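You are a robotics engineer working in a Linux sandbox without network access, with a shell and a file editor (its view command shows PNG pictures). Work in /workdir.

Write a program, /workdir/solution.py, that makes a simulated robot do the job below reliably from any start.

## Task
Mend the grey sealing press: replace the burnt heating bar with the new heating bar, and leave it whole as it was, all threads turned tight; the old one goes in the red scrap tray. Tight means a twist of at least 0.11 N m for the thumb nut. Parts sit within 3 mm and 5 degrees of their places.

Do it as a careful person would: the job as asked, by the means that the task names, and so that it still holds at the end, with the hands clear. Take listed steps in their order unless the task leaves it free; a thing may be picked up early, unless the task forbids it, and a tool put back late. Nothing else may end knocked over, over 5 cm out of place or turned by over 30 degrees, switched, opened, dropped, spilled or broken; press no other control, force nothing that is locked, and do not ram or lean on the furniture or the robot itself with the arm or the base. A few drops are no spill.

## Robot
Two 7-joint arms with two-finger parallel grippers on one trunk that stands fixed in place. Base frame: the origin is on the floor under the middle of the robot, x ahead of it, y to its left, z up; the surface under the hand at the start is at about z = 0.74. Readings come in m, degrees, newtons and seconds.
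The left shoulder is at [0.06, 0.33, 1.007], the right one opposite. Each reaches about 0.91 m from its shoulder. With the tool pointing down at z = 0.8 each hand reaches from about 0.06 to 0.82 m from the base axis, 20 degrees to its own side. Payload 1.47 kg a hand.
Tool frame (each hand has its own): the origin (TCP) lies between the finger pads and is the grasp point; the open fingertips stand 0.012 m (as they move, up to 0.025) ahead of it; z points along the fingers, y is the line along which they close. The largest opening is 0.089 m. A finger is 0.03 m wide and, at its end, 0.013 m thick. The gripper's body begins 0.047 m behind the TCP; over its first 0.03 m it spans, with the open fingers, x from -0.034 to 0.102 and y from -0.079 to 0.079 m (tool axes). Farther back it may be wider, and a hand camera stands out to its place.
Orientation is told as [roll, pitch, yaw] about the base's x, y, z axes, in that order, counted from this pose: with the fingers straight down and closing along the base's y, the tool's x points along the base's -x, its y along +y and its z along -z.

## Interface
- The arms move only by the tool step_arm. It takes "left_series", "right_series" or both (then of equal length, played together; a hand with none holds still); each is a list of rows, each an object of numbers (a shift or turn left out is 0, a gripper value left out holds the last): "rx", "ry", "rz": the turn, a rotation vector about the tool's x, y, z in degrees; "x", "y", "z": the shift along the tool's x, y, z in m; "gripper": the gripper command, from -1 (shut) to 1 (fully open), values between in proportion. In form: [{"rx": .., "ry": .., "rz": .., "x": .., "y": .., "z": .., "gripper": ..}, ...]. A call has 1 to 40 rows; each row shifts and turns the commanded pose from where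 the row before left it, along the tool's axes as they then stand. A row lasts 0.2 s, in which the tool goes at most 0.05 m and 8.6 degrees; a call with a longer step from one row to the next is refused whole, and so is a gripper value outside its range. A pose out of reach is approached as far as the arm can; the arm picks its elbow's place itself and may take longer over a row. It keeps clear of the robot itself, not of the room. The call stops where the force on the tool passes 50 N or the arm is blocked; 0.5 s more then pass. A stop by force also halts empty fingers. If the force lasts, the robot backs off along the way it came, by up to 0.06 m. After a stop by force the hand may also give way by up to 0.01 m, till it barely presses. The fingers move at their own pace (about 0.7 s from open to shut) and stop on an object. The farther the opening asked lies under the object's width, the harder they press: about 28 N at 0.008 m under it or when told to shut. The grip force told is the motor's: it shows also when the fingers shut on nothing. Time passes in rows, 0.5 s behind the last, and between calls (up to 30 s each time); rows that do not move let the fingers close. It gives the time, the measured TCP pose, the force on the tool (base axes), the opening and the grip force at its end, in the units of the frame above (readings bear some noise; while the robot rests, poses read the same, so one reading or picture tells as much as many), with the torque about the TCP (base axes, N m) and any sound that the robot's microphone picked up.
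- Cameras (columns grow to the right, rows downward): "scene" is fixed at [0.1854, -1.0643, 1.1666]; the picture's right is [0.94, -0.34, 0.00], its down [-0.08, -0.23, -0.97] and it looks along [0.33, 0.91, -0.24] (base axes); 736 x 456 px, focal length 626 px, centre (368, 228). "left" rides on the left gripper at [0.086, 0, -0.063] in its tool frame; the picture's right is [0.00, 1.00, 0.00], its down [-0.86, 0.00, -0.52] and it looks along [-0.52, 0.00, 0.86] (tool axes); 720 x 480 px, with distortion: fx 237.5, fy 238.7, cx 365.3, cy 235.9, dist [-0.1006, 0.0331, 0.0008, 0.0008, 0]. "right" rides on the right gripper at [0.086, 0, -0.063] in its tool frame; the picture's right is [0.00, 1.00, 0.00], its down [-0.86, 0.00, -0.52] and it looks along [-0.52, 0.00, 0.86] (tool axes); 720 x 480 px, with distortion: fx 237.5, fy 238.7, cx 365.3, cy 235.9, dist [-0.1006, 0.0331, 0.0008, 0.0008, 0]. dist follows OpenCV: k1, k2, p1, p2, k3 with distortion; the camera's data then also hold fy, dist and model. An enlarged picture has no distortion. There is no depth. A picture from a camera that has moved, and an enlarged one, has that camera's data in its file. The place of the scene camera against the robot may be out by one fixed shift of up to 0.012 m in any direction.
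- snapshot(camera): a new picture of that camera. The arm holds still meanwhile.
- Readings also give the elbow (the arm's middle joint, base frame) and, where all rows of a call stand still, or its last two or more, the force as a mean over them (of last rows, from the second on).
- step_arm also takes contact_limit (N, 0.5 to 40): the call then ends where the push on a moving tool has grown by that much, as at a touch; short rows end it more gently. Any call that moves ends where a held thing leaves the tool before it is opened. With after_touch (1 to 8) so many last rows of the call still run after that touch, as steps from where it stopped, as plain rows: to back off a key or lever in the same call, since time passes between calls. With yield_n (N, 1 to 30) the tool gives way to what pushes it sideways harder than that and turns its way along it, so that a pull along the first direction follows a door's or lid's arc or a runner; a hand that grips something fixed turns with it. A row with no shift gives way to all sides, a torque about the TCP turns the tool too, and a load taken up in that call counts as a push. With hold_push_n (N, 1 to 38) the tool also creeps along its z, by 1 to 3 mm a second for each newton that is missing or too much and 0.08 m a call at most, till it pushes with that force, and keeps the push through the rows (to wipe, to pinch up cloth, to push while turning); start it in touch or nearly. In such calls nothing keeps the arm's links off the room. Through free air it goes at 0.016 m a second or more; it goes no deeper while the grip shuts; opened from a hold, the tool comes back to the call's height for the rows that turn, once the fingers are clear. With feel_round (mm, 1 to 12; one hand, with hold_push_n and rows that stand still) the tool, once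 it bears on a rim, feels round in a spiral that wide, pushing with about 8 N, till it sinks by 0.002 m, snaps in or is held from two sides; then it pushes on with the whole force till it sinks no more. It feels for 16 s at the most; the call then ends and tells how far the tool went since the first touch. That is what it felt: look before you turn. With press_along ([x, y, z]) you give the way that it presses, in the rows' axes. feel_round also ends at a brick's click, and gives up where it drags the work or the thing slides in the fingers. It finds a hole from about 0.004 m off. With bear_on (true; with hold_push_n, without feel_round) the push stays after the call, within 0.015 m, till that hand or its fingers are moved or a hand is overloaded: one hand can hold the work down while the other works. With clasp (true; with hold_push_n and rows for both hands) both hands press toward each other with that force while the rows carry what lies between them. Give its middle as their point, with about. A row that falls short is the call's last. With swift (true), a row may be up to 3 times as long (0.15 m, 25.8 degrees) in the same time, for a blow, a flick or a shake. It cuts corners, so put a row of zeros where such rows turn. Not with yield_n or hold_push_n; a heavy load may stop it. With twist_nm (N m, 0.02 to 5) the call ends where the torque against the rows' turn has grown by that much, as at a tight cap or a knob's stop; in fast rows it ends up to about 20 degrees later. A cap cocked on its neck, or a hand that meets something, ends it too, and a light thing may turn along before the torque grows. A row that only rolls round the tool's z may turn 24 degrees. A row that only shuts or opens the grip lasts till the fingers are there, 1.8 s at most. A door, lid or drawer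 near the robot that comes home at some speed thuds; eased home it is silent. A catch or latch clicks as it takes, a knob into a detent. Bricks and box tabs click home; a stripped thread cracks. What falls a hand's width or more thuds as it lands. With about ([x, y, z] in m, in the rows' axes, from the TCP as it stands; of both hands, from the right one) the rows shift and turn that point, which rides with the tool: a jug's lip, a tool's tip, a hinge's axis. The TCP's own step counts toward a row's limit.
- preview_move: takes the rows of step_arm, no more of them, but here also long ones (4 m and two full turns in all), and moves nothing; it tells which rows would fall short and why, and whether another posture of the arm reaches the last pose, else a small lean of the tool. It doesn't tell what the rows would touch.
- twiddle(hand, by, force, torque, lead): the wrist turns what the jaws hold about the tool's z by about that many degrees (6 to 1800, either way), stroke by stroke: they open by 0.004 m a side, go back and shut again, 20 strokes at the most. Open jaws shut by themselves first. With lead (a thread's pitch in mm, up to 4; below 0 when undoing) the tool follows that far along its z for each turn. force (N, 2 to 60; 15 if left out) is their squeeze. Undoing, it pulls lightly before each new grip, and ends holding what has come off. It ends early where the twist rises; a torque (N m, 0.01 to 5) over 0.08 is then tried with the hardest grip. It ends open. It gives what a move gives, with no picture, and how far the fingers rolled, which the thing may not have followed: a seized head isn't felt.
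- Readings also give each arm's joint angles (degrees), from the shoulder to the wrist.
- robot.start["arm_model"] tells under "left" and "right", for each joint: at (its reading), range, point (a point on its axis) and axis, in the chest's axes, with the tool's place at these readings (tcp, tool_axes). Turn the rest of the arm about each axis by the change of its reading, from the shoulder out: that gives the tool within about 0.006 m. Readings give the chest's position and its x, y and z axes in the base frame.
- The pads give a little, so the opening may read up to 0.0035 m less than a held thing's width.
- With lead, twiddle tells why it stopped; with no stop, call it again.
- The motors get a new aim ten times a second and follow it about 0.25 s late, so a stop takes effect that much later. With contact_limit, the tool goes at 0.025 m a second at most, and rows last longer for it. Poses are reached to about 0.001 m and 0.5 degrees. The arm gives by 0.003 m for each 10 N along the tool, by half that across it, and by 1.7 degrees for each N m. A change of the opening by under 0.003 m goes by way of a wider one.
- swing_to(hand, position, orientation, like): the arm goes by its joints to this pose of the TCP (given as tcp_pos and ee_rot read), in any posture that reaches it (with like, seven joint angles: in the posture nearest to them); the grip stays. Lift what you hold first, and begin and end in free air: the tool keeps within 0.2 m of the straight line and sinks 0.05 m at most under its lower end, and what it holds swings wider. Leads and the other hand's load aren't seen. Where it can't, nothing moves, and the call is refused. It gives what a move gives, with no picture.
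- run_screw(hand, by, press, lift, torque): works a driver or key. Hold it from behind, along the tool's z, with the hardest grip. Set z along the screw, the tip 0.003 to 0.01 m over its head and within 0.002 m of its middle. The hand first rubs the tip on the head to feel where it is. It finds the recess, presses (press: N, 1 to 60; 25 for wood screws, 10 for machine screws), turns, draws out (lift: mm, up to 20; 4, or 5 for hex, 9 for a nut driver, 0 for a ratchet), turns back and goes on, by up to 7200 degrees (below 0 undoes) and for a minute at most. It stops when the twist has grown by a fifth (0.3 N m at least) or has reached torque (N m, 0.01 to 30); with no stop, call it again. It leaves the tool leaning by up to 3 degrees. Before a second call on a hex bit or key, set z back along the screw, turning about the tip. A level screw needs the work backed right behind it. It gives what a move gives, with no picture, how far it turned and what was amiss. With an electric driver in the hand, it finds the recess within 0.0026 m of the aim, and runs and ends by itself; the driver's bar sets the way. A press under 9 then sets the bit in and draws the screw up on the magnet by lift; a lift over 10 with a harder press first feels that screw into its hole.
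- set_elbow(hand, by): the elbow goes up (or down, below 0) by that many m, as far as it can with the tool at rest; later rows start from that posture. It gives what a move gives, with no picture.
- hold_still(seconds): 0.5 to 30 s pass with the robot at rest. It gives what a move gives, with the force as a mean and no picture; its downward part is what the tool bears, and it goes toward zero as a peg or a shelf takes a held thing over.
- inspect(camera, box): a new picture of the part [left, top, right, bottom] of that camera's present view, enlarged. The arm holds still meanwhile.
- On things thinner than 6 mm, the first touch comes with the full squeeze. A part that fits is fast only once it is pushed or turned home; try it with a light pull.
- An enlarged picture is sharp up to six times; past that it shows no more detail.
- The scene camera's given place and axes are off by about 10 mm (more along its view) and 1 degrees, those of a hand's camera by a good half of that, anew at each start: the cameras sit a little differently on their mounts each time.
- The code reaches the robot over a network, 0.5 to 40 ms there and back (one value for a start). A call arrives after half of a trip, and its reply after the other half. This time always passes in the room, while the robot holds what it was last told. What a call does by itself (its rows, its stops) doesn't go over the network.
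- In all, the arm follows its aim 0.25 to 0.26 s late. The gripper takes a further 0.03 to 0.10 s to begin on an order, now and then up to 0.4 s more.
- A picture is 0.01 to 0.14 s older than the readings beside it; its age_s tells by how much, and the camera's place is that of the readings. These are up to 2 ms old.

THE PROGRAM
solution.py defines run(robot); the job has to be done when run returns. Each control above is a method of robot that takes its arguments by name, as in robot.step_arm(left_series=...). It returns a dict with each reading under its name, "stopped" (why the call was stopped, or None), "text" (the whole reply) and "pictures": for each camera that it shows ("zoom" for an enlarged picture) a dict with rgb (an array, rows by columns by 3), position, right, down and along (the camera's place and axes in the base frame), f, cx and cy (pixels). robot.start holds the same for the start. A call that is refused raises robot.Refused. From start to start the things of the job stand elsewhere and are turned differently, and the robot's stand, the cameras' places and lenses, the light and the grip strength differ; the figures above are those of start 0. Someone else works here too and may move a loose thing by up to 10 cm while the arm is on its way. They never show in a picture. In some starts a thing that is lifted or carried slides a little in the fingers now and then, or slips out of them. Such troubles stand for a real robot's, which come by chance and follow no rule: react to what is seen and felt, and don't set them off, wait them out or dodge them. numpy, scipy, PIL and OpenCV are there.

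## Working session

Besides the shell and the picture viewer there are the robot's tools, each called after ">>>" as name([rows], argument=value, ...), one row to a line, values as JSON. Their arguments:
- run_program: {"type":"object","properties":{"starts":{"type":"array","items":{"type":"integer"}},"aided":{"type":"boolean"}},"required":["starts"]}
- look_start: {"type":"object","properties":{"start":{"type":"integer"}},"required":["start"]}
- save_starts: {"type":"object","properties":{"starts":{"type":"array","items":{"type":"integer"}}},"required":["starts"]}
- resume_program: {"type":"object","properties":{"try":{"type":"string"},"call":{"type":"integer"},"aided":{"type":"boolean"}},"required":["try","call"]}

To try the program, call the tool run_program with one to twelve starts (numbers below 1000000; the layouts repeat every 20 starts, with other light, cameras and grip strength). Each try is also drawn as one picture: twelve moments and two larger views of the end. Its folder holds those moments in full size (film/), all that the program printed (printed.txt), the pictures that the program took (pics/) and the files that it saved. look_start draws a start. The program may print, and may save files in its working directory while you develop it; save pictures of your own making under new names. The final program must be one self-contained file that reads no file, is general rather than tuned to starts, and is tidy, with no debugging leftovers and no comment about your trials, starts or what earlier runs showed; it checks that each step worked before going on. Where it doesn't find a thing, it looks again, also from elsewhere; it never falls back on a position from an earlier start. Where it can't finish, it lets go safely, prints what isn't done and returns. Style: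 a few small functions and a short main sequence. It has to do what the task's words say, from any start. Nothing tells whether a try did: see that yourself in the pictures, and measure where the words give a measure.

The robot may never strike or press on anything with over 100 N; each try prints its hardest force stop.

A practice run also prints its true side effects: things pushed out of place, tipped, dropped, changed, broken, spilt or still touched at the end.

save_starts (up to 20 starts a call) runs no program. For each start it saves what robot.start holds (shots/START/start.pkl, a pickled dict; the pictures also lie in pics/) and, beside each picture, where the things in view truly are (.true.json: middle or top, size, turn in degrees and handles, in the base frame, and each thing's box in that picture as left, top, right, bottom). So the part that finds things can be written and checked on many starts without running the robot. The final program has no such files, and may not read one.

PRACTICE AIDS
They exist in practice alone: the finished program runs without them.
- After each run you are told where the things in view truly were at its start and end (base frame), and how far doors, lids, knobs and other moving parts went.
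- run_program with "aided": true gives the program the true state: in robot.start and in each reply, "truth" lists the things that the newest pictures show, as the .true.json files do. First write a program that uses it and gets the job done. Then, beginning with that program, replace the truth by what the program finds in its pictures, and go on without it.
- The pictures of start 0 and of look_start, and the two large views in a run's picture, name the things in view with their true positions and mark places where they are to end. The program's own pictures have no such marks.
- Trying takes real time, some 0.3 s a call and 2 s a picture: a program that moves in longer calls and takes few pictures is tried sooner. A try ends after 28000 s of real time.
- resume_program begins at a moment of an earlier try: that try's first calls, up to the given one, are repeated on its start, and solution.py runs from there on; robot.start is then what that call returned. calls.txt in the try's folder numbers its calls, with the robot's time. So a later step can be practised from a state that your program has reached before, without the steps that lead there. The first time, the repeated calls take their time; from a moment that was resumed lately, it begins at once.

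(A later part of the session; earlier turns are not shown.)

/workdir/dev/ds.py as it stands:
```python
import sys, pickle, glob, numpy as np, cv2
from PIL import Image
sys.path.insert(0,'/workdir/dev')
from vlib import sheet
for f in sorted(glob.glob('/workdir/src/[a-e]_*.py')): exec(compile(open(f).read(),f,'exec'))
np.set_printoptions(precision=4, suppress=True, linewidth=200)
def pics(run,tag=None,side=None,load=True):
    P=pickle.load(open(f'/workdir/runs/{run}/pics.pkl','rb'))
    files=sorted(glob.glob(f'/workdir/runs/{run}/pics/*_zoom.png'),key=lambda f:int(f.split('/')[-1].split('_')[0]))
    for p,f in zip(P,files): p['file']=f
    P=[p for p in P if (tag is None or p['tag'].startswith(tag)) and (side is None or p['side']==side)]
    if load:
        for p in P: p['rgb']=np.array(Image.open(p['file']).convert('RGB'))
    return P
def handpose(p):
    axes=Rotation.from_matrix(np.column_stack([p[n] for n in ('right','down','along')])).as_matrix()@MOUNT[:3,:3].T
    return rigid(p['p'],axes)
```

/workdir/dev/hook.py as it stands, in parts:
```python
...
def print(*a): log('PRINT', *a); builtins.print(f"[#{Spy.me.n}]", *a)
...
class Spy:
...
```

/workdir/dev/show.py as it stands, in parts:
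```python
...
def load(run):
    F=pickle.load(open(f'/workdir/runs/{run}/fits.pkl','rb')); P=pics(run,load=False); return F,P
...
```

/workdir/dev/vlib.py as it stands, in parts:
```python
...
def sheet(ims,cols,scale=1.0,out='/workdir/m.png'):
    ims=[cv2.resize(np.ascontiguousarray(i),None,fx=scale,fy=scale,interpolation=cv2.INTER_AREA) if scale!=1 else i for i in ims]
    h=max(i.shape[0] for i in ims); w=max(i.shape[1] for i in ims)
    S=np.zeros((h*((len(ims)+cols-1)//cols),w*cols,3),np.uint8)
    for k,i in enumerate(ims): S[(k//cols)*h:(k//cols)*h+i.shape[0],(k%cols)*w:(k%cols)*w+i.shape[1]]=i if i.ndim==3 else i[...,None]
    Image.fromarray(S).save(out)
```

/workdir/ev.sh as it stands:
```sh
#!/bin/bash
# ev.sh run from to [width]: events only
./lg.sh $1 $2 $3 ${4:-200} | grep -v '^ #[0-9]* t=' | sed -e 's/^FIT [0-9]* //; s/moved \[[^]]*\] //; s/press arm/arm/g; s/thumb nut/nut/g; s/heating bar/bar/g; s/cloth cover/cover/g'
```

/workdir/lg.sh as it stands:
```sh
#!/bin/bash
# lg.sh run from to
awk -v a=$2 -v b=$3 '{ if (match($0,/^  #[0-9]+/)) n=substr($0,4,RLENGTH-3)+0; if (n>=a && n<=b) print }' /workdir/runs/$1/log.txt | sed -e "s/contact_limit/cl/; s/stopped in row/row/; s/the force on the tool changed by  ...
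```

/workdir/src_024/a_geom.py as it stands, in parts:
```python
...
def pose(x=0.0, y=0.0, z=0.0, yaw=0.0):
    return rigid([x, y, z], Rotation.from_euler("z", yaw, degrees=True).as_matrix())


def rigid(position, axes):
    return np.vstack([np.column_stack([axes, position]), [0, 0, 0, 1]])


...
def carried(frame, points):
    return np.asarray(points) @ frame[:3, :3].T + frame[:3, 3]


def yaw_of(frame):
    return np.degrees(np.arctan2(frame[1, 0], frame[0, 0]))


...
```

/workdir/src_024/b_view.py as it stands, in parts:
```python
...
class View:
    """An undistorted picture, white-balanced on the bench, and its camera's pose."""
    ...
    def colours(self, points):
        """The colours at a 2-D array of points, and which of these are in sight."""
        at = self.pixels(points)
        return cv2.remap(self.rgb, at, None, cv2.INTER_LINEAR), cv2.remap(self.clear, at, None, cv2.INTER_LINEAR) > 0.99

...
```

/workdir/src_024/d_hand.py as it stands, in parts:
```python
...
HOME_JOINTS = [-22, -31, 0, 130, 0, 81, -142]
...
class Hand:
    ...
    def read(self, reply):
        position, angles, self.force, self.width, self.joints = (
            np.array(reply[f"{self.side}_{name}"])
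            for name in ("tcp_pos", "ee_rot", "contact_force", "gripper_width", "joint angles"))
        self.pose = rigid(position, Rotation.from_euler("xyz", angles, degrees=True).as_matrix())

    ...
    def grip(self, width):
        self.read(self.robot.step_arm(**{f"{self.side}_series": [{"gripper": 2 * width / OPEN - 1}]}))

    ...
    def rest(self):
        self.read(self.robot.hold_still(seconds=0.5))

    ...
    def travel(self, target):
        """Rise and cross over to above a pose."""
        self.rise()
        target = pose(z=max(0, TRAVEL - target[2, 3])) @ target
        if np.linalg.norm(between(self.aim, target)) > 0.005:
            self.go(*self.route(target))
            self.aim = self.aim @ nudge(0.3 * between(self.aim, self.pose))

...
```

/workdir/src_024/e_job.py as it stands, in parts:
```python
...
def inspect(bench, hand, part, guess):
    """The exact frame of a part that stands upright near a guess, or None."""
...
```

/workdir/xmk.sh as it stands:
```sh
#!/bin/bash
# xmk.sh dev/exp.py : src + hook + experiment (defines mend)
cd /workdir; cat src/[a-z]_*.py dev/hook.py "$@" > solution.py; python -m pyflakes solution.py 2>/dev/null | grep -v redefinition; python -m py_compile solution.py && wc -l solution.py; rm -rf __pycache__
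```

```bash
cd /workdir; ./lg.sh 024_start120 524 529 260; ./lg.sh 024_start120 408 416 200;  ./lg.sh 024_start120 372 380 240
```

```text
 #525 t=764.0 r 26 p=[0.5226 0.1232 0.9014] r=[0.1 -0.1 97.6] F=[0.7 -0.7 0.5] Tz=-0.02 w=0.0889 q=[40.9 38.9 5.2] 
 #526 t=765.1 r 1 g p=[0.523 0.123 0.9015] r=[0.1 -0.1 97.5] F=[-0.5 -0.4 -0.1] Tz=-0.04 w=0.0337 q=[40.8 38.9 5.2] 
 #527 t=770.1 r 11 {'cl': 10} p=[0.5221 0.1229 0.7923] r=[0.1 -0.1 97.5] F=[0.5 0.3 -0.5] Tz=0.01 w=0.0337 q=[39.9 46. 6.3] 
 #528 t=770.8 r 1 p=[0.522 0.123 0.7925] r=[0.1 -0.1 97.5] F=[-0.3 0. 0.] Tz=0.0 w=0.0337 q=[39.9 46. 6.3] 
 #529 t=772.7 r 7 {'cl': 6} p=[0.5227 0.1232 0.7736] r=[0. -0.1 97.5] F=[-0.5 -0.3 -0.2] Tz=-0.02 w=0.0337 q=[40.1 47.8 5.9] STOP row 7 (right hand): force
PRINT the fingers met something on their way down; trying again
STEP empty_hands #529 t=772.7 []
 #408 t=588.8 r 15 p=[0.3628 -0.4496 1.0614] r=[0. 0. -60.3] F=[-0.1 -0.5 0.2] Tz=-0.01 w=0.0889 q=[-25.5 -30.1 3.] 
 #409 t=592.5 l 12 p=[0.5127 0.1135 0.8971] r=[0.4 0. 97.5] F=[-0.2 -0.6 -1.] Tz=-0.03 w=0.0884 q=[-8.7 12.9 36.2] 
 #410 t=593.7 l 1 g p=[0.5126 0.1134 0.8971] r=[0.4 0. 97.5] F=[0. -0.4 0.3] Tz=0.03 w=0.0335 q=[-8.7 12.9 36.2] 
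 #411 t=599.3 l 11 {'cl': 10} p=[0.5146 0.1144 0.7908] r=[0.4 0. 97.5] F=[0.2 0.8 -0.4] Tz=-0.01 w=0.0335 q=[-6.2 25.5 32.6] 
 #412 t=600.0 l 1 p=[0.5144 0.1144 0.7906] r=[0.4 0. 97.5] F=[-0.1 -0.2 -0.4] Tz=-0.01 w=0.0335 q=[-6.2 25.5 32.6] 
 #413 t=600.8 l 1 p=[0.5149 0.1127 0.7919] r=[0.1 -0.4 97.5] F=[0.2 0.4 1.4] Tz=0.04 w=0.0335 q=[-5.7 25.4 32.3] 
 #414 t=602.9 l 7 {'cl': 6} p=[0.5153 0.1129 0.7656] r=[0.1 -0.4 97.5] F=[-0.5 -0.3 -0.5] Tz=0.02 w=0.0335 q=[-4. 28.8 30.1] 
 #415 t=604.0 l 1 g p=[0.5154 0.1133 0.7655] r=[0.1 -0.4 97.5] F=[0.4 0.1 0.3] Tz=0.03 w=0.0138 q=[-4.1 28.8 30.1] 
 #416 t=606.1 l 7 {'cl': 14} p=[0.5159 0.1128 0.7842] r=[0.1 -0.4 97.5] F=[0.3 0.5 0.6] Tz=-0.03 w=0.0 q=[-5. 26.5 31.6] STOP row 7 (left hand): the held thing left the tool; the commanded pose is now
PRINT the burnt heating bar slipped out of the left hand; trying again
STEP empty_hands #416 t=606.1 []
 #373 t=536.3 r 15 p=[0.36 -0.4517 1.0602] r=[0.2 0. -60.2] F=[0.7 0.9 -0.6] Tz=0.01 w=0.0889 q=[-24.8 -30.5 2.] 
 #374 t=539.8 l 14 p=[0.5256 0.0536 0.8979] r=[0.1 0.1 7.7] F=[0.4 -0.1 0.2] Tz=0.03 w=0.0884 q=[8.8 19. 24.4] 
 #375 t=541.1 l 1 g p=[0.5257 0.054 0.8981] r=[0.1 0. 7.7] F=[0.2 0.2 0.7] Tz=-0.04 w=0.0002 q=[8.7 19. 24.4] 
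 #376 t=545.5 l 10 {'cl': 6} p=[0.5261 0.0517 0.8058] r=[0.1 0. 7.7] F=[-0.1 -0.1 0.5] Tz=0.02 w=0.0002 q=[8.6 28.2 24.3] 
 #377 t=549.7 l 19 {'cl': 3} p=[0.5257 0.0516 0.7733] r=[0.1 0. 7.7] F=[0.2 0.3 1.] Tz=0.02 w=0.0002 q=[9.5 31.8 22.9] STOP row 18 (left hand): force
 #378 t=552.0 l 9 {'hold_push_n': 6} p=[0.5142 0.0725 0.7732] r=[-0.2 -0.4 7.7] F=[1.4 -1.9 5.9] Tz=-0.02 w=0.0002 q=[7. 28.5 23.4] 
 #379 t=554.0 l 7 p=[0.5128 0.0733 0.8966] r=[0.1 -0.1 7.7] F=[0.3 0. 0.4] Tz=0.01 w=0.0002 q=[3. 15.6 28.7] 
 #380 t=555.3 l 1 g p=[0.5129 0.0732 0.8966] r=[0.1 0. 7.6] F=[0.2 0.2 -0.1] Tz=0.02 w=0.0884 q=[3. 15.6 28.7] 
```

View /workdir/runs/024_start120/film.png

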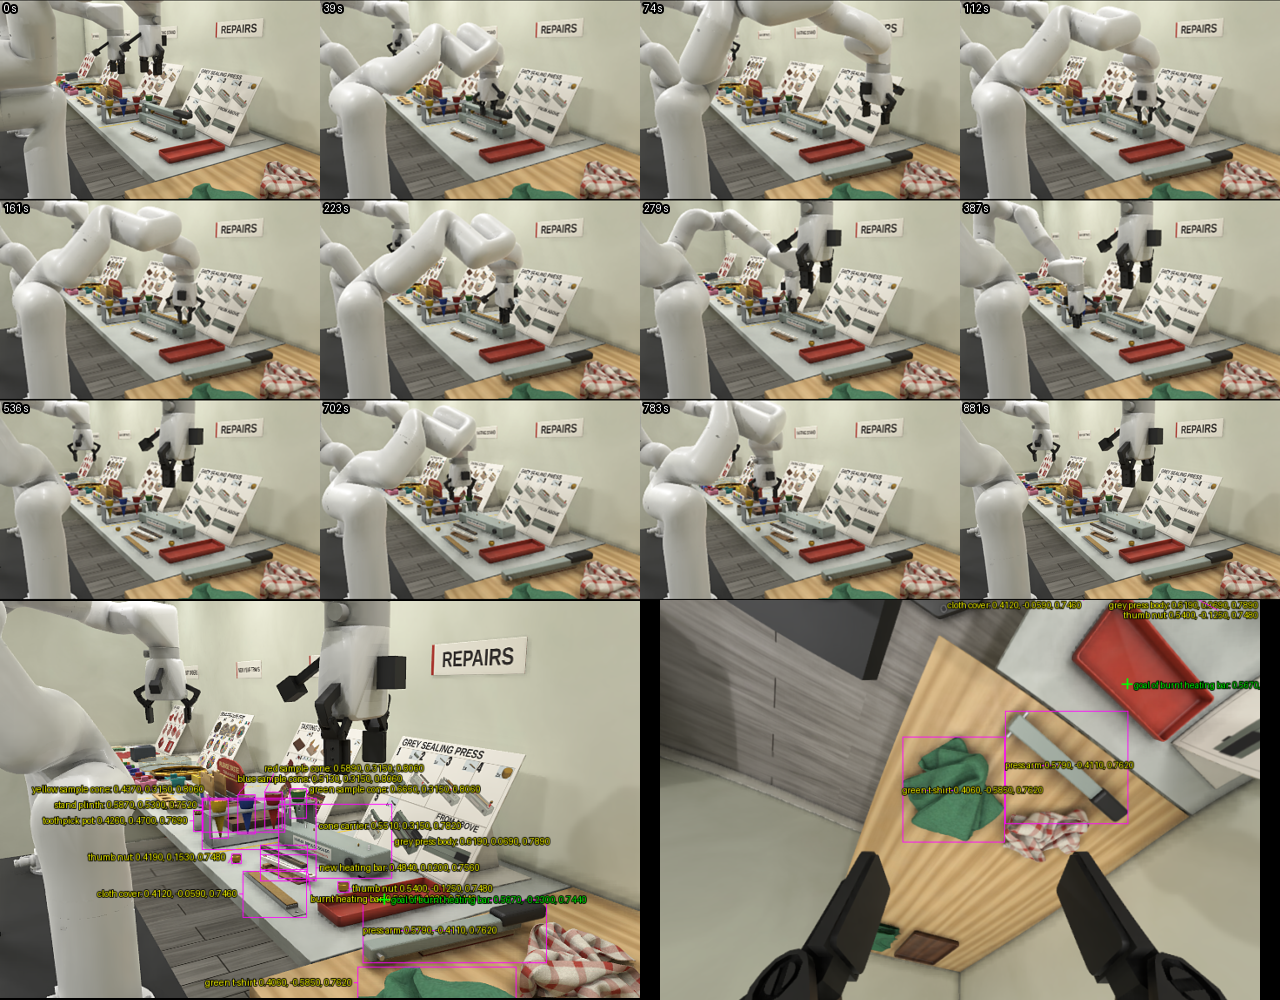

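```bash
cd /workdir; ./lg.sh 024_start120 562 566 260;  ./lg.sh 024_start120 598 602 260; grep -n "^529\|^ 529\|529 " runs/024_start120/calls.txt | head -3 | cut -c1-600; ls runs/024_start120/film runs/024_start120 | tr '\n' ' '
```

```text
 #562 t=817.4 r 11 {'cl': 10} p=[0.5226 0.1231 0.7917] r=[0.1 -0.1 97.5] F=[-0.5 0.2 0.3] Tz=0.05 w=0.0334 q=[39.9 46.1 6.2] 
 #563 t=818.1 r 1 p=[0.5225 0.1232 0.7918] r=[0.1 -0.1 97.6] F=[0.4 0. -0.1] Tz=0.0 w=0.0334 q=[39.9 46.1 6.2] 
 #564 t=820.0 r 7 {'cl': 6} p=[0.5229 0.1229 0.7736] r=[0. -0.1 97.5] F=[-0.3 -0.6 0.5] Tz=-0.02 w=0.0334 q=[40.1 47.8 5.8] STOP row 7 (right hand): force
PRINT the fingers met something on their way down; trying again
STEP empty_hands #564 t=820.0 []
 #565 t=820.8 l 1 g p=[0.3587 0.4511 1.058] r=[0.3 0. 59.8] F=[0.3 0.5 0.6] Tz=-0.05 w=0.0885 q=[-25.8 -30.6 3.] 
 #566 t=821.7 r 1 g p=[0.5216 0.1238 0.7736] r=[0.1 -0.1 97.5] F=[0.2 -0.5 0.] Tz=0.03 w=0.0455 q=[40.2 47.7 5.9] 
 #598 t=865.1 r 1 p=[0.5217 0.1229 0.7934] r=[-0.1 -0.1 97.7] F=[0.7 0.9 -0.3] Tz=0.0 w=0.0341 q=[40.8 45.7 5.1] 
 #599 t=865.9 r 1 p=[0.5227 0.1229 0.7928] r=[-0.1 -0.1 97.7] F=[-0.1 -0.3 -0.6] Tz=0.02 w=0.0341 q=[40.8 45.9 5.] 
 #600 t=868.0 r 7 {'cl': 6} p=[0.5226 0.1231 0.7732] r=[-0.3 -0.1 97.6] F=[-0.4 -0.8 0.8] Tz=0.0 w=0.0341 q=[41. 47.6 4.7] STOP row 7 (right hand): force
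PRINT The press is not mended: the fingers met something on their way down.
STEP empty_hands #600 t=868.0 []
 #601 t=868.8 l 1 g p=[0.3588 0.4509 1.058] r=[0.3 0. 59.8] F=[-0.1 0.3 0.2] Tz=-0.01 w=0.0885 q=[-25.7 -30.6 2.9] 
 #602 t=869.7 r 1 g p=[0.5219 0.1221 0.7732] r=[-0.1 -0.1 97.7] F=[-0.1 1.1 -0.7] Tz=0.01 w=0.0461 q=[40.9 47.5 4.7] 
529:529 772.7 s step_arm
runs/024_start120: calls.txt film film.png fits.pkl log.txt pics pics.pkl printed.txt solution.py  runs/024_start120/film: 00_0s.png 01_39s.png 02_74s.png 03_112s.png 04_161s.png 05_223s.png 06_279s.png 07_387s.png 08_536s.png 09_702s.png 10_783s.png 11_881s.png 
```

```bash
cd /workdir; ./ev.sh 024_start125 503 560 170;  ./ev.sh 024_start125 905 1037 170 | head -40
```

```text
PRINT the nut slipped out of the right hand; trying again
STEP empty_hands #504 t=663.6 []
PRINT the right hand fell short: out of reach; trying again
STEP empty_hands #507 t=666.5 []
STEP move #510 t=669.3 ['nut [641.3 -52.4 820.1] [0.1 0. -13.8]']
NUT loose [642.3 -56.4 820.1] [0.1 0.1 -13.8] agree [0.0] [([0.46, 0.162, 0.748], -25.0, 0), ([0.688, -0.226, 0.748], -8.0, 180)]
SEARCH nut [104, 105] 0.87 None [458 170 800] 0 | 0.87 None [456 168 795] 0 | 0.52 None [468 158 740] 0
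NUT loose [456.7 169.2 799.2] [-0. -0. -10.] agree [0.11] [([0.46, 0.162, 0.748], -25.0, 0), ([0.688, -0.226, 0.748], -8.0, 180)]
NUT flat [457.7 168.7 800.] [0. -0. -10.] agree [0.14] [([0.46, 0.162, 0.748], -25.0, 0), ([0.688, -0.226, 0.748], -8.0, 180)]
SEARCH nut [104, 105] 0.52 None [468 158 740] 0 | 0.43 None [458 110 795] 0 | 0.43 None [458 110 800] 0
NUT loose [459.7 161.8 740.5] [-0.5 0.3 -10.] agree [0.86] [([0.46, 0.162, 0.748], -25.0, 0), ([0.688, -0.226, 0.748], -8.0, 180)]
NUT flat [459.9 161.9 740.] [-0. 0. -10.] agree [0.86] [([0.46, 0.162, 0.748], -25.0, 0), ([0.688, -0.226, 0.748], -8.0, 180)]
COVER flat [618.3 90.6 792.] [-0. 0. 105.3] agree [1.0, 1.0] [([0.619, 0.091, 0.798], -75.0, 0)]
COVER flat [618.3 90.6 792.] [-0. 0. 105.3] agree [1.0, 1.0] [([0.619, 0.091, 0.798], -75.0, 0)]
NUT loose [459.9 161.7 739.6] [-0.6 0.2 -10.] agree [0.84] [([0.46, 0.162, 0.748], -25.0, 0), ([0.688, -0.226, 0.748], -8.0, 180)]
NUT flat [459.9 161.9 740.] [-0. 0. -10.] agree [0.84] [([0.46, 0.162, 0.748], -25.0, 0), ([0.688, -0.226, 0.748], -8.0, 180)]
STEP pick #549 t=707.6 ['right', 'nut [459.9 161.9 740.] [-0. 0. -10.]', '[459.9 161.9 771.5] [-0. -0. -80.]']
STEP put #557 t=720.9 ['right', '[649.3 -20.2 800.] [-0. -0. 105.3]']
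NUT hand [648.3 -19.4 819.1] [0.1 0.1 -14.5] agree [1.0] [([0.648, -0.019, 0.827], -29.0, 0), ([0.688, -0.226, 0.748], -8.0, 180)]
NUT loose [588.6 204. 795.6] [0.2 0.4 -14.7] agree [0.89] [([0.589, 0.204, 0.803], 84.0, 0), ([0.688, -0.226, 0.748], -8.0, 180)]
NUT flat [588.8 204. 795.] [0. 0. -14.7] agree [0.91] [([0.589, 0.204, 0.803], 84.0, 0), ([0.688, -0.226, 0.748], -8.0, 180)]
STEP move #928 t=1289.6 ['arm [603.5 -262. 740.] [0. -0. 172.6]']
ARM loose [603.4 -263.7 739.8] [1.9 0. 172.3] agree [0.98, 1.0] [([0.619, 0.091, 0.798], -75.0, 0), ([0.589, -0.261, 0.762], -8.0, 0)]
ARM flat [603.5 -262.3 740.] [0. -0. 172.2] agree [0.99, 1.0] [([0.619, 0.091, 0.798], -75.0, 0), ([0.589, -0.261, 0.762], -8.0, 0)]
NUTS flat [617.4 91.3 792.] [0. -0. 104.3] agree [0.0, 0.95] [([0.589, 0.204, 0.803], 84.0, 0), ([0.688, -0.226, 0.748], -8.0, 180)]
NUTS flat [617.4 91.3 792.] [0. 0. 104.3] agree [0.0, 0.95] [([0.589, 0.204, 0.803], 84.0, 0), ([0.688, -0.226, 0.748], -8.0, 180)]
SEARCH press [148, 149] 0.53 None [676 280 792] 45
 #951 SWING right [-20.7, -30.4, -0.9, 129.8, -0.5, 80.7, -141.5] [0.3597, -0.4511, 1.0601]
NUTS flat [675.9 280.8 792.] [0. 0. 41.4] agree [0.86, 0.08] [([0.589, 0.204, 0.803], 84.0, 0), ([0.688, -0.226, 0.748], -8.0, 180)]
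NUTS flat [675.9 280.8 792.] [0. 0. 41.4] agree [0.86, 0.08] [([0.589, 0.204, 0.803], 84.0, 0), ([0.688, -0.226, 0.748], -8.0, 180)]
SEARCH press [148, 149] 0.38 None [506 280 792] 135
NUTS flat [504.8 284.4 792.] [0. 0. 136.1] agree [0.81, 0.09] [([0.589, 0.204, 0.803], 84.0, 0), ([0.688, -0.226, 0.748], -8.0, 180)]
NUTS flat [504.8 284.4 792.] [0. 0. 136.1] agree [0.81, 0.09] [([0.589, 0.204, 0.803], 84.0, 0), ([0.688, -0.226, 0.748], -8.0, 180)]
SEARCH press [158, 159] 0.39 None [658 -110 792] 99
NUTS flat [659.3 -105.7 792.] [0. -0. 99.3] agree [0.05, 0.36] [([0.589, 0.204, 0.803], 84.0, 0), ([0.688, -0.226, 0.748], -8.0, 180)]
NUTS flat [659.4 -105.7 792.] [0. 0. 99.3] agree [0.05, 0.36] [([0.589, 0.204, 0.803], 84.0, 0), ([0.688, -0.226, 0.748], -8.0, 180)]
SEARCH press [158, 159] 0.34 None [548 158 792] 132
NUTS flat [540.1 161.4 792.] [0. 0. 132.1] agree [0.14, 0.0] [([0.589, 0.204, 0.803], 84.0, 0), ([0.688, -0.226, 0.748], -8.0, 180)]
NUTS flat [539.4 158.5 792.] [0. 0. 132.9] agree [0.14, 0.02] [([0.589, 0.204, 0.803], 84.0, 0), ([0.688, -0.226, 0.748], -8.0, 180)]
SEARCH press [168, 169] 0.61 None [612 318 792] 78
NUTS flat [615.3 317.2 792.] [0. -0. 76.8] agree [0.94, 0.03] [([0.589, 0.204, 0.803], 84.0, 0), ([0.688, -0.226, 0.748], -8.0, 180)]
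NUTS flat [615.7 317.1 792.] [0. 0. 76.7] agree [0.92, 0.06] [([0.589, 0.204, 0.803], 84.0, 0), ([0.688, -0.226, 0.748], -8.0, 180)]
SEARCH press [168, 169] 0.46 None [502 270 792] 141
NUTS flat [494.9 272.6 792.] [0. 0. 143.6] agree [0.81, 0.08] [([0.589, 0.204, 0.803], 84.0, 0), ([0.688, -0.226, 0.748], -8.0, 180)]
NUTS flat [494.9 272.6 792.] [0. 0. 143.7] agree [0.81, 0.09] [([0.589, 0.204, 0.803], 84.0, 0), ([0.688, -0.226, 0.748], -8.0, 180)]
SEARCH press [178, 179] 0.53 None [678 288 792] 45
NUTS flat [669.9 287.3 792.] [0. -0. 45.8] agree [0.97, 0.0] [([0.589, 0.204, 0.803], 84.0, 0), ([0.688, -0.226, 0.748], -8.0, 180)]
NUTS flat [669.9 287.3 792.] [0. -0. 45.8] agree [0.97, 0.0] [([0.589, 0.204, 0.803], 84.0, 0), ([0.688, -0.226, 0.748], -8.0, 180)]
SEARCH press [178, 179] 0.46 None [506 288 792] 135
NUTS flat [506.9 286.4 792.] [0. -0. 134.7] agree [0.84, 0.02] [([0.589, 0.204, 0.803], 84.0, 0), ([0.688, -0.226, 0.748], -8.0, 180)]
NUTS flat [506.9 286.4 792.] [0. -0. 134.6] agree [0.84, 0.03] [([0.589, 0.204, 0.803], 84.0, 0), ([0.688, -0.226, 0.748], -8.0, 180)]
PRINT the press is not to be found; trying again
STEP empty_hands #1037 t=1438.4 []
```

```bash
cd /workdir; cat > ev.sh <<'E'
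#!/bin/bash
# ev.sh run from to [width]: events only
./lg.sh $1 $2 $3 ${4:-200} | grep -v '^ #[0-9]* t=' | grep -v "SWING\|^FIT [0-9]* [A-Z_]* flat\|STEP empty\|STEP choose" | sed -e 's/^FIT [0-9]* //; s/moved \[[^]]*\] //; s/press arm/arm/g; s/thumb nut/nut/g; s/heating bar/bar/g; s/cloth cover/cover/g; s/\[-*0\. -*0\. /[/g'
E
./ev.sh 024_start129 535 700 170
```

```text
PRINT the new bar slipped out of the left hand; trying again
PRINT the left hand fell short: out of reach; trying again
STEP move #540 t=735.9 ['new bar [553.2 94.4 863.] [0. 0.1 105.]']
NEW_BAR loose [551.2 93.6 865.] [-0.1 0.2 100.7] agree [0.31, 0.02] [([0.541, 0.099, 0.747], -66.0, 90)]
SEARCH new bar [110, 111] 0.18 None [550 238 740] 12 | 0.16 None [546 240 752] 174 | 0.11 None [744 -104 792] 69
NEW_BAR loose [556.2 238. 731.1] [0. -3.1 -166.] agree [0.19, 0.19] [([0.541, 0.099, 0.747], -66.0, 90)]
SEARCH new bar [110, 111] 0.17 None [544 258 740] 174 | 0.15 None [546 202 752] 29 | 0.11 None [744 -104 792] 69
NEW_BAR loose [547.9 258.3 733.5] [0.1 -2. 172.2] agree [0.36, 0.23] [([0.541, 0.099, 0.747], -66.0, 90)]
SEARCH new bar [110, 111] 0.54 90 [542 98 740] 111 | 0.49 90 [540 96 752] 111 | 0.40 90 [768 -134 770] 87
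STEP peer #572 t=773.5 ['right', 'new bar [553.2 94.4 863.] [0. 0.1 105.]', '[542. 98. 740.] [111.]']
HOME NEW_BAR/90 0.65 [542.1 96.2 742.4] [0. -0.8 113.7] [120, 121, 122]
HOME NEW_BAR/90 0.64 [542.1 96.2 742.4] [0. 0.7 -66.3] [120, 121, 122]
PEER [542.1 96.2 742.4] [0. -0.8 113.7] 90 [([0.541, 0.099, 0.747], -66.0, 90)]
NEW_BAR loose [541.5 96.9 737.] [-0.1 0.5 113.7] agree [0.2, 0.22] [([0.541, 0.099, 0.747], -66.0, 90)]
STEP rake #593 t=806.1 ['new bar lie 90 [542.1 96.2 742.4] [0. -0.8 113.7]']
STEP peer #602 t=833.5 ['right', 'new bar lie 90 [542.1 56.2 742.4] [0. -0.8 113.7]', '[542.1 56.2 742.4] [0. -0.8 113.7]']
HOME NEW_BAR/90 0.73 [543.2 58.1 743.1] [0. -0.1 113.2] [127, 128, 129]
HOME NEW_BAR/90 0.73 [543.2 58.1 743.1] [0. 0.1 -66.8] [127, 128, 129]
PEER [543.2 58.1 743.1] [0. 0.1 -66.8] 90 [([0.543, 0.059, 0.747], -67.0, 90)]
NEW_BAR loose [542.8 58. 738.] [0.1 -1.5 -66.8] agree [0.25, 0.23] [([0.543, 0.059, 0.747], -67.0, 90)]
STEP rake #620 t=851.9 ['new bar lie 90 [543.2 58.1 743.1] [0. 0.1 -66.8]']
STEP peer #628 t=877.8 ['right', 'new bar lie 90 [563.2 23.4 743.1] [0. 0.1 -66.8]', '[563.2 23.4 743.1] [0. 0.1 -66.8]']
HOME NEW_BAR/90 0.64 [562.7 24.9 742.8] [-0. -0.1 -66.7] [134, 135, 136]
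HOME NEW_BAR/90 0.64 [562.7 24.9 742.8] [0. 0.1 113.3] [134, 135, 136]
PEER [562.7 24.9 742.8] [0. 0.1 113.3] 90 [([0.562, 0.027, 0.747], -67.0, 90)]
NEW_BAR loose [562.3 25.2 737.3] [-0. 1.4 113.2] agree [0.2, 0.22] [([0.562, 0.027, 0.747], -67.0, 90)]
STEP rake #646 t=896.1 ['new bar lie 90 [562.7 24.9 742.8] [0. 0.1 113.3]']
STEP peer #654 t=919.6 ['right', 'new bar lie 90 [542.7 59.5 742.8] [0. 0.1 113.3]', '[542.7 59.5 742.8] [0. 0.1 113.3]']
HOME NEW_BAR/90 0.67 [555.7 40.5 742.8] [0. -0.1 113.1] [141, 142, 143]
HOME NEW_BAR/90 0.67 [555.8 40.5 742.8] [-0. 0.1 -66.9] [141, 142, 143]
PEER [555.8 40.5 742.8] [-0. 0.1 -66.9] 90 [([0.555, 0.042, 0.747], -67.0, 90)]
NEW_BAR loose [555.1 41.2 738.3] [0.1 -1.4 -66.8] agree [0.22, 0.2] [([0.555, 0.042, 0.747], -67.0, 90)]
STEP rake #672 t=939.3 ['new bar lie 90 [555.8 40.5 742.8] [-0. 0.1 -66.9]']
STEP peer #680 t=962.7 ['right', 'new bar lie 90 [543.3 62.2 742.8] [-0. 0.1 -66.9]', '[543.3 62.2 742.8] [-0. 0.1 -66.9]']
HOME NEW_BAR/90 0.65 [543.7 63.3 742.9] [0. -0.1 -66.9] [148, 149, 150]
HOME NEW_BAR/90 0.65 [543.7 63.3 743.] [0. 0.1 113.1] [148, 149, 150]
PEER [543.7 63.3 743.] [0. 0.1 113.1] 90 [([0.544, 0.063, 0.747], -67.0, 90)]
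NEW_BAR loose [544.2 61.3 736.8] [-0.1 1.3 113.] agree [0.2, 0.25] [([0.544, 0.063, 0.747], -67.0, 90)]
STEP rake #698 t=983.2 ['new bar lie 90 [543.7 63.3 743.] [0. 0.1 113.1]']
```

```bash
cd /workdir; ./ev.sh 024_start130 440 800 170 | head -50
```

```text
COVER loose [458.1 42.5 739.6] [0. 0.1 89.4] agree [1.0, 1.0] [([0.458, 0.043, 0.746], -91.0, 0)]
STEP rake #453 t=581.3 ['cover [458. 42.6 740.] [89.4]']
COVER loose [432.4 70.3 737.7] [-0. -0.5 92.] agree [0.1, 0.03] [([0.45, 0.062, 0.746], -90.0, 0)]
SEARCH cover [92, 93] 0.97 None [450 62 740] 89 | 0.83 None [448 70 792] 89
COVER loose [449.9 61.7 739.4] [-0.1 0.2 89.6] agree [1.0, 1.0] [([0.45, 0.062, 0.746], -90.0, 0)]
COVER loose [449.9 61.6 739.4] [-0.1 0.2 89.6] agree [1.0, 1.0] [([0.45, 0.062, 0.746], -90.0, 0)]
STEP pick #502 t=650.4 ['left', 'cover [449.8 61.8 740.] [89.6]', '[449.7 41.8 767.5] [89.6]']
STEP lay_aside #513 t=673.5 ['left', 'cover [449.8 61.8 740.] [89.6]']
PARK [462. 36. 740.] [89.6]
STEP put #513 t=673.5 ['left', '[462. 36. 740.] [89.6]']
COVER loose [462.3 34.8 739.4] [-0. 0.2 89.7] agree [1.0, 1.0] [([0.462, 0.035, 0.746], -90.0, 0)]
COVER loose [462.4 34.5 738.8] [-0.1 0.5 89.6] agree [1.0, 1.0] [([0.462, 0.035, 0.746], -90.0, 0)]
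STEP rake #546 t=716.0 ['cover [462.4 34.5 738.8] [-0.1 0.5 89.6]']
COVER loose [430.4 69.8 739.9] [-0.1 0.7 91.5] agree [0.07, 0.1] [([0.452, 0.057, 0.746], -90.0, 0)]
SEARCH cover [122, 123] 0.99 None [452 58 740] 89 | 0.84 None [450 62 792] 89
COVER loose [452.4 57.1 739.4] [-0.1 0.2 89.6] agree [1.0, 1.0] [([0.452, 0.057, 0.746], -90.0, 0)]
COVER loose [452.4 57.1 739.5] [-0.1 0.2 89.7] agree [1.0, 1.0] [([0.452, 0.057, 0.746], -90.0, 0)]
STEP rake #597 t=794.7 ['cover [452.3 57.2 740.] [89.7]']
COVER loose [441.1 69.5 740.6] [0.5 -0.3 86.5] agree [0.3, 0.81] [([0.446, 0.069, 0.746], -90.0, 0)]
SEARCH cover [140, 141] 0.98 None [446 72 740] 89 | 0.81 None [444 74 792] 89
COVER loose [446.6 69.2 740.2] [0.1 -0.1 90.2] agree [1.0, 1.0] [([0.446, 0.069, 0.746], -90.0, 0)]
COVER loose [446.7 69.2 739.8] [-0. 0.1 90.1] agree [1.0, 1.0] [([0.446, 0.069, 0.746], -90.0, 0)]
STEP pick #648 t=869.9 ['left', 'cover [446.7 69.2 740.] [90.2]', '[446.6 109.2 767.5] [90.2]']
STEP lay_aside #658 t=891.2 ['left', 'cover [446.7 69.2 740.] [90.2]']
PARK [462. 36. 740.] [90.2]
STEP put #658 t=891.2 ['left', '[462. 36. 740.] [90.2]']
COVER loose [448.3 27.7 739.3] [0. 0.2 90.3] agree [0.69, 0.01] [([0.448, 0.07, 0.746], -90.0, 0)]
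SEARCH cover [158, 159] 0.97 None [448 66 740] 89 | 0.80 None [446 76 792] 89
COVER loose [448.1 69.4 740.] [0.3 -0.2 90.3] agree [1.0, 1.0] [([0.448, 0.07, 0.746], -90.0, 0)]
COVER loose [448.2 69.2 739.2] [-0.4 0.3 90.2] agree [1.0, 1.0] [([0.448, 0.07, 0.746], -90.0, 0)]
STEP rake #707 t=951.8 ['cover [447.9 69.4 740.] [90.3]']
COVER loose [442.8 82.1 739.7] [0. 0.1 90.5] agree [0.97, 1.0] [([0.443, 0.082, 0.746], -89.0, 0)]
COVER loose [443.2 82.1 739.4] [-0.1 0.2 90.8] agree [1.0, 1.0] [([0.443, 0.082, 0.746], -89.0, 0)]
STEP pick #742 t=1009.7 ['left', 'cover [443.1 82.3 740.] [90.8]', '[442.8 102.3 767.5] [90.8]']
STEP lay_aside #753 t=1031.9 ['left', 'cover [443.1 82.3 740.] [90.8]']
PARK [462. 36. 740.] [90.8]
STEP put #753 t=1031.9 ['left', '[462. 36. 740.] [90.8]']
COVER loose [461.3 37.1 739.3] [-0. 0.2 91.1] agree [1.0, 1.0] [([0.461, 0.037, 0.746], -89.0, 0)]
COVER loose [461.2 37.2 739.6] [0. 0.1 91.2] agree [1.0, 1.0] [([0.461, 0.037, 0.746], -89.0, 0)]
STEP rake #787 t=1076.6 ['cover [461.1 37.3 740.] [91.2]']
PRINT the cover is not in its place; trying again
STEP move #797 t=1103.0 ['cover [441.1 71.9 740.] [91.2]']
```

```bash
cd /workdir; grep -h "50 N\|passed\|STOP" runs/024_start130/log.txt | grep -v "changed by as much\|twist" | cut -c1-260 | head; ./lg.sh 024_start130 513 522 170
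cat > dev/x4.py <<'E'

def run(robot):
    s = Spy(robot)
    s.start = dict(s.start, pictures={k: robot.snapshot(camera=k)['pictures'][k] for k in ('left', 'right')})
    L, R = Hand(s, 'left'), Hand(s, 'right')
    print(R.joints, R.pose[:3, 3])
    home = pose(0.36, -0.45, 1.06, -60)
    def sw(p, like):
        try:
            r = s.swing_to(hand='right', position=p[:3, 3].tolist(), orientation=[0, 0, yaw_of(p)], **({'like': like} if like is not None else {})); R.read(r); R.aim = R.pose; print('swing ok', R.joints); return True
        except robot.Refused as e: print('refused', e)
    sw(home, HOME_JOINTS)
    for by in (0.15, 0.15, 0.15):
        R.read(s.set_elbow(hand='right', by=by)); print('elbow', R.joints, s.last['right_elbow'])
    sw(home, HOME_JOINTS)
    for p in (pose(0.45, -0.45, 1.06, -60), pose(0.45, -0.35, 1.15, -60), pose(0.55, -0.4, 1.0, -90)):
        if abs(R.joints[2]) > 20: sw(p, HOME_JOINTS)
    R.aim = R.pose
    R.travel(pose(0.2, -0.6, 1.0, -60)); print(R.joints)
    cam = s.snapshot(camera='scene')['pictures']['scene']; out = []
    for yaw, widths in ((74, (0.089, 0.056, 0.045, 0.034, 0.02, 0)), (164, (0.034,))):
        at = pose(0.45, -0.05, 1.1, yaw); L.travel(at); L.rest()
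        v = L.pose[:3, 3] + [0, 0, 0.06] - cam['position']; u, w = cam['cx'] + cam['f'] * v @ cam['right'] / (v @ cam['along']), cam['cy'] + cam['f'] * v @ cam['down'] / (v @ cam['along'])
        for width in widths:
            L.grip(width); L.rest()
            p = robot.inspect(camera='scene', box=[int(u - 100), int(w - 70), int(u + 100), int(w + 70)])['pictures']['zoom']; out.append((p, L.pose, L.width))
    pickle.dump(out, open('sil.pkl', 'wb'))
E
./xmk.sh dev/x4.py
```

```text
  #657 t=889.3 l 1 g  p=[0.4478 0.1069 0.7748] r=[-0.1  0.1 90.2] F=[-1.3 -0.6  3.2] Tz=0.1 w=0.0224 q=[ 8.1 16.6 21.2] STOP stopped in row 1 (left hand): the force on the tool passed its limit at 50 N (the readings ['stops so far: 1, the hardest at 50 N']
  #658 t=891.2 l 7 {'contact_limit': 14} p=[0.4475 0.1062 0.7939] r=[-0.4  0.3 90.2] F=[-0.5 -0.2 -0.5] Tz=0.01 w=0.0246 q=[ 7.3 13.6 22.3]  ['stops so far: 1, the hardest at 50 N']
  #659 t=893.2 l 5  p=[0.4631 0.0731 0.8298] r=[-0.3  0.2 90.2] F=[-0.5 -0.2 -0.5] Tz=-0.01 w=0.0246 q=[ 9.1 13.9 23.9]  ['stops so far: 1, the hardest at 50 N']
  #660 t=895.0 l 4 {'contact_limit': 6} p=[0.4639 0.0721 0.7971] r=[-0.3  0.3 90.2] F=[0.6 0.4 0.3] Tz=0.01 w=0.0246 q=[10.2 18.3 22.5]  ['stops so far: 1, the hardest at 50 N']
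  #662 t=899.2 l 1 g  p=[0.4637 0.0727 0.7777] r=[-0.3  0.3 90.2] F=[-0.6  0.4  0.4] Tz=0.02 w=0.0367 q=[10.9 20.8 21.4]  ['stops so far: 1, the hardest at 50 N']
  #663 t=901.2 l 7  p=[0.4643 0.0736 0.899 ] r=[-0.4  0.3 90.2] F=[ 1.1  0.1 -0.6] Tz=0.02 w=0.0367 q=[ 7.7  6.5 25.3]  ['stops so far: 1, the hardest at 50 N']
  #664 t=902.3 l 1 g  p=[0.4639 0.0738 0.8991] r=[-0.4  0.3 90.2] F=[-0.1  0.4 -0.3] Tz=-0.04 w=0.0887 q=[ 7.7  6.4 25.3]  ['stops so far: 1, the hardest at 50 N']
  #665 t=905.5 l 13  p=[0.3637 0.4482 1.0604] r=[ 0.1  0.1 59.9] F=[ 1.4 -0.4  0. ] Tz=0.0 w=0.0887 q=[ -6.4 -30.5 -11.3]  ['stops so far: 1, the hardest at 50 N']
  #666 t=908.9 r 14  p=[0.4053 0.0695 0.8963] r=[ -0.1  -0.4 -89.9] F=[ 0.2  0.  -0.5] Tz=-0.02 w=0.0888 q=[-0.6 25.6 56.5]  ['stops so far: 1, the hardest at 50 N']
  #670 t=910.9 r 2  p=[0.4611 0.0686 0.8992] r=[ -0.3  -0.2 -90. ] F=[ 0.2  0.4 -0.9] Tz=0.05 w=0.0888 q=[ 2.3 32.1 51.9]  ['stops so far: 1, the hardest at 50 N']
 #513 t=673.5 l 7 {'cl': 14} p=[0.4497 0.0415 0.7924] r=[0.1 -0.1 89.7] F=[-0.3 0.4 -0.5] Tz=-0.02 w=0.023 q=[13.4 20.2 23.3] 
STEP lay_aside #513 t=673.5 ['left', 'cloth cover [449.8 61.8 740.] [-0. -0. 89.6]']
STEP choose_parking #513 t=673.5 ['cloth cover [449.8 61.8 740.] [-0. -0. 89.6]', '[448.4 62.6 756.8] [0. 0. 89.6]']
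PARK [462. 36. 740.] [0. 0. 89.6]
STEP put #513 t=673.5 ['left', '[462. 36. 740.] [0. 0. 89.6]']
 #514 t=675.2 l 4 p=[0.4637 0.0154 0.8275] r=[0.1 -0.1 89.7] F=[0.3 -0.9 -0.2] Tz=-0.01 w=0.023 q=[14.7 20.4 24.5] 
 #515 t=677.0 l 4 {'cl': 6} p=[0.4637 0.0152 0.7946] r=[0.1 -0.1 89.7] F=[0.2 -0.1 -1.2] Tz=0.0 w=0.023 q=[15.8 24.3 23.1] 
 #516 t=679.8 l 16 {'cl': 4} p=[0.4622 0.0141 0.7763] r=[0. -0.1 89.7] F=[0.6 -0.6 -0.1] Tz=-0.01 w=0.023 q=[16.6 26.4 22.2] STOP row 11 (left hand): force
 #517 t=680.7 l 1 g p=[0.4622 0.0141 0.7763] r=[0. -0.1 89.7] F=[-0.1 -0.6 -0.4] Tz=-0.03 w=0.0352 q=[16.6 26.4 22.2] 
 #518 t=682.8 l 7 p=[0.4637 0.0149 0.9004] r=[0. -0.1 89.7] F=[0.6 1. 0.4] Tz=0.0 w=0.0352 q=[13.1 13.4 26.5] 
 #519 t=683.9 l 1 g p=[0.4639 0.0151 0.9004] r=[0. -0.1 89.7] F=[0.1 -0.5 -1.] Tz=0.01 w=0.089 q=[13.1 13.4 26.5] 
 #520 t=687.5 l 12 p=[0.3609 0.4493 1.0577] r=[0.3 0.1 60.2] F=[0.6 -0.1 0.1] Tz=0.01 w=0.089 q=[-6. -31. -11.8] 
 #521 t=691.3 r 16 p=[0.4035 0.0633 0.8999] r=[0. 0. -90.5] F=[-0.9 -0.7 0.1] Tz=0.0 w=0.0888 q=[-0.6 22.5 54.9] 
1335 solution.py
```

>>> resume_program(try="024_start122", call=42, aided=true)

```text
start 122: the program ran to its end; ended at 107 s after 37 calls; force stops 0; side effects: spare arm is still touched; picture: runs/025_start122/film.png
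truly, at the start (base frame, m): grey press body middle [0.614, -0.05, 0.789], turned -105.0 degrees; new heating bar middle [0.47, 0.267, 0.756], turned -112.0 degrees; cloth cover middle [0.613, -0.07, 0.798], turned -105.0 degrees; press arm middle [0.617, -0.056, 0.827], turned -105.0 degrees; thumb nut middle [0.643, 0.042, 0.803], turned -105.0 degrees; thumb nut middle [0.582, -0.182, 0.803], turned -105.0 degrees; scrap tray top [0.46, -0.033, 0.744], turned -87.0 degrees; red checked tea towel middle [0.643, -0.467, 0.759]; yellow sample cone middle [0.437, 0.415, 0.806], turned -90.0 degrees; card rest middle [0.47, 0.267, 0.746], turned -112.0 degrees; blue sample cone middle [0.513, 0.415, 0.806], turned -90.0 degrees; green t-shirt middle [0.406, -0.485, 0.762]; red sample cone middle [0.589, 0.415, 0.806], turned -90.0 degrees; red scrap tray middle [0.46, -0.033, 0.751], turned -87.0 degrees; cone carrier middle [0.551, 0.415, 0.782], turned -90.0 degrees; green sample cone middle [0.665, 0.415, 0.806], turned -90.0 degrees
truly, at the end (base frame, m): grey press body middle [0.614, -0.05, 0.789], turned -105.0 degrees; new heating bar middle [0.47, 0.267, 0.756], turned -112.0 degrees; cloth cover middle [0.613, -0.07, 0.798], turned -105.0 degrees; press arm middle [0.207, -0.613, 0.988], turned 120.0 degrees; thumb nut middle [0.643, 0.042, 0.803], turned -105.0 degrees; thumb nut middle [0.582, -0.182, 0.803], turned -105.0 degrees; scrap tray top [0.46, -0.033, 0.744], turned -87.0 degrees; green t-shirt middle [0.406, -0.485, 0.762]; red scrap tray middle [0.46, -0.033, 0.751], turned -87.0 degrees
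[#0] [-149.7   40.2  143.3  128.   -22.6   86.9 -118. ] [ 0.3611 -0.45    1.0604]
[#1] refused it found no way there; nothing moved
[#2] elbow [-163.1   35.   151.7  128.5  -15.9   83.9 -125.2] [-0.0575, -0.3925, 1.2694]
[#3] elbow [-164.9   34.6  152.9  128.6  -15.1   83.6 -126.1] [-0.0577, -0.3852, 1.2776]
[#4] elbow [-170.7   33.2  157.   128.8  -12.5   82.7 -128.8] [-0.053, -0.3689, 1.2806]
[#5] refused it found no way there; nothing moved
[#6] refused it found no way there; nothing moved
[#7] refused it found no way there; nothing moved
[#8] refused it found no way there; nothing moved
[#9] [-160.6   72.5  130.2  137.2  -47.8  101.1 -132.4]
```

```bash
cd /workdir/dev; cat > t8.py <<'E'
from ds import *
out=pickle.load(open('../runs/025_start122/sil.pkl','rb')); ims=[]
for p,P,w in out:
    cam=rigid(p['position'],np.column_stack([p[n] for n in ('right','down','along')])); v=View(p,cam,np.ones(3))
    side=abs(yaw_of(P)-164)<5
    a=np.arange(-0.125,0.125,0.0005); z=np.arange(0.16,-0.04,-0.0005)
    A,Z=np.meshgrid(a,z); pts=np.stack([A,0*A,Z],-1) if side else np.stack([0*A,A,Z],-1)
    if not ims:
        pass
    im=np.ascontiguousarray(v.colours(carried(P,pts))[0]).astype(np.uint8)
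    for k in range(-120,121,20): cv2.line(im,(int((k+125)*2),0),(int((k+125)*2),400),(255,0,0) if k==0 else (0,160,255),1)
    for k in range(-20,160,20): cv2.line(im,(0,int((160-k)*2)),(500,int((160-k)*2)),(255,0,0) if k==0 else (0,160,255),1)
    cv2.putText(im,'%.3f'%w,(5,15),0,0.5,(255,255,0),1); ims.append(im)
sheet([ims[i] for i in (0,2,3,4,5,6)],3,1.2)
E
python t8.py
```

```text
(no output)
```

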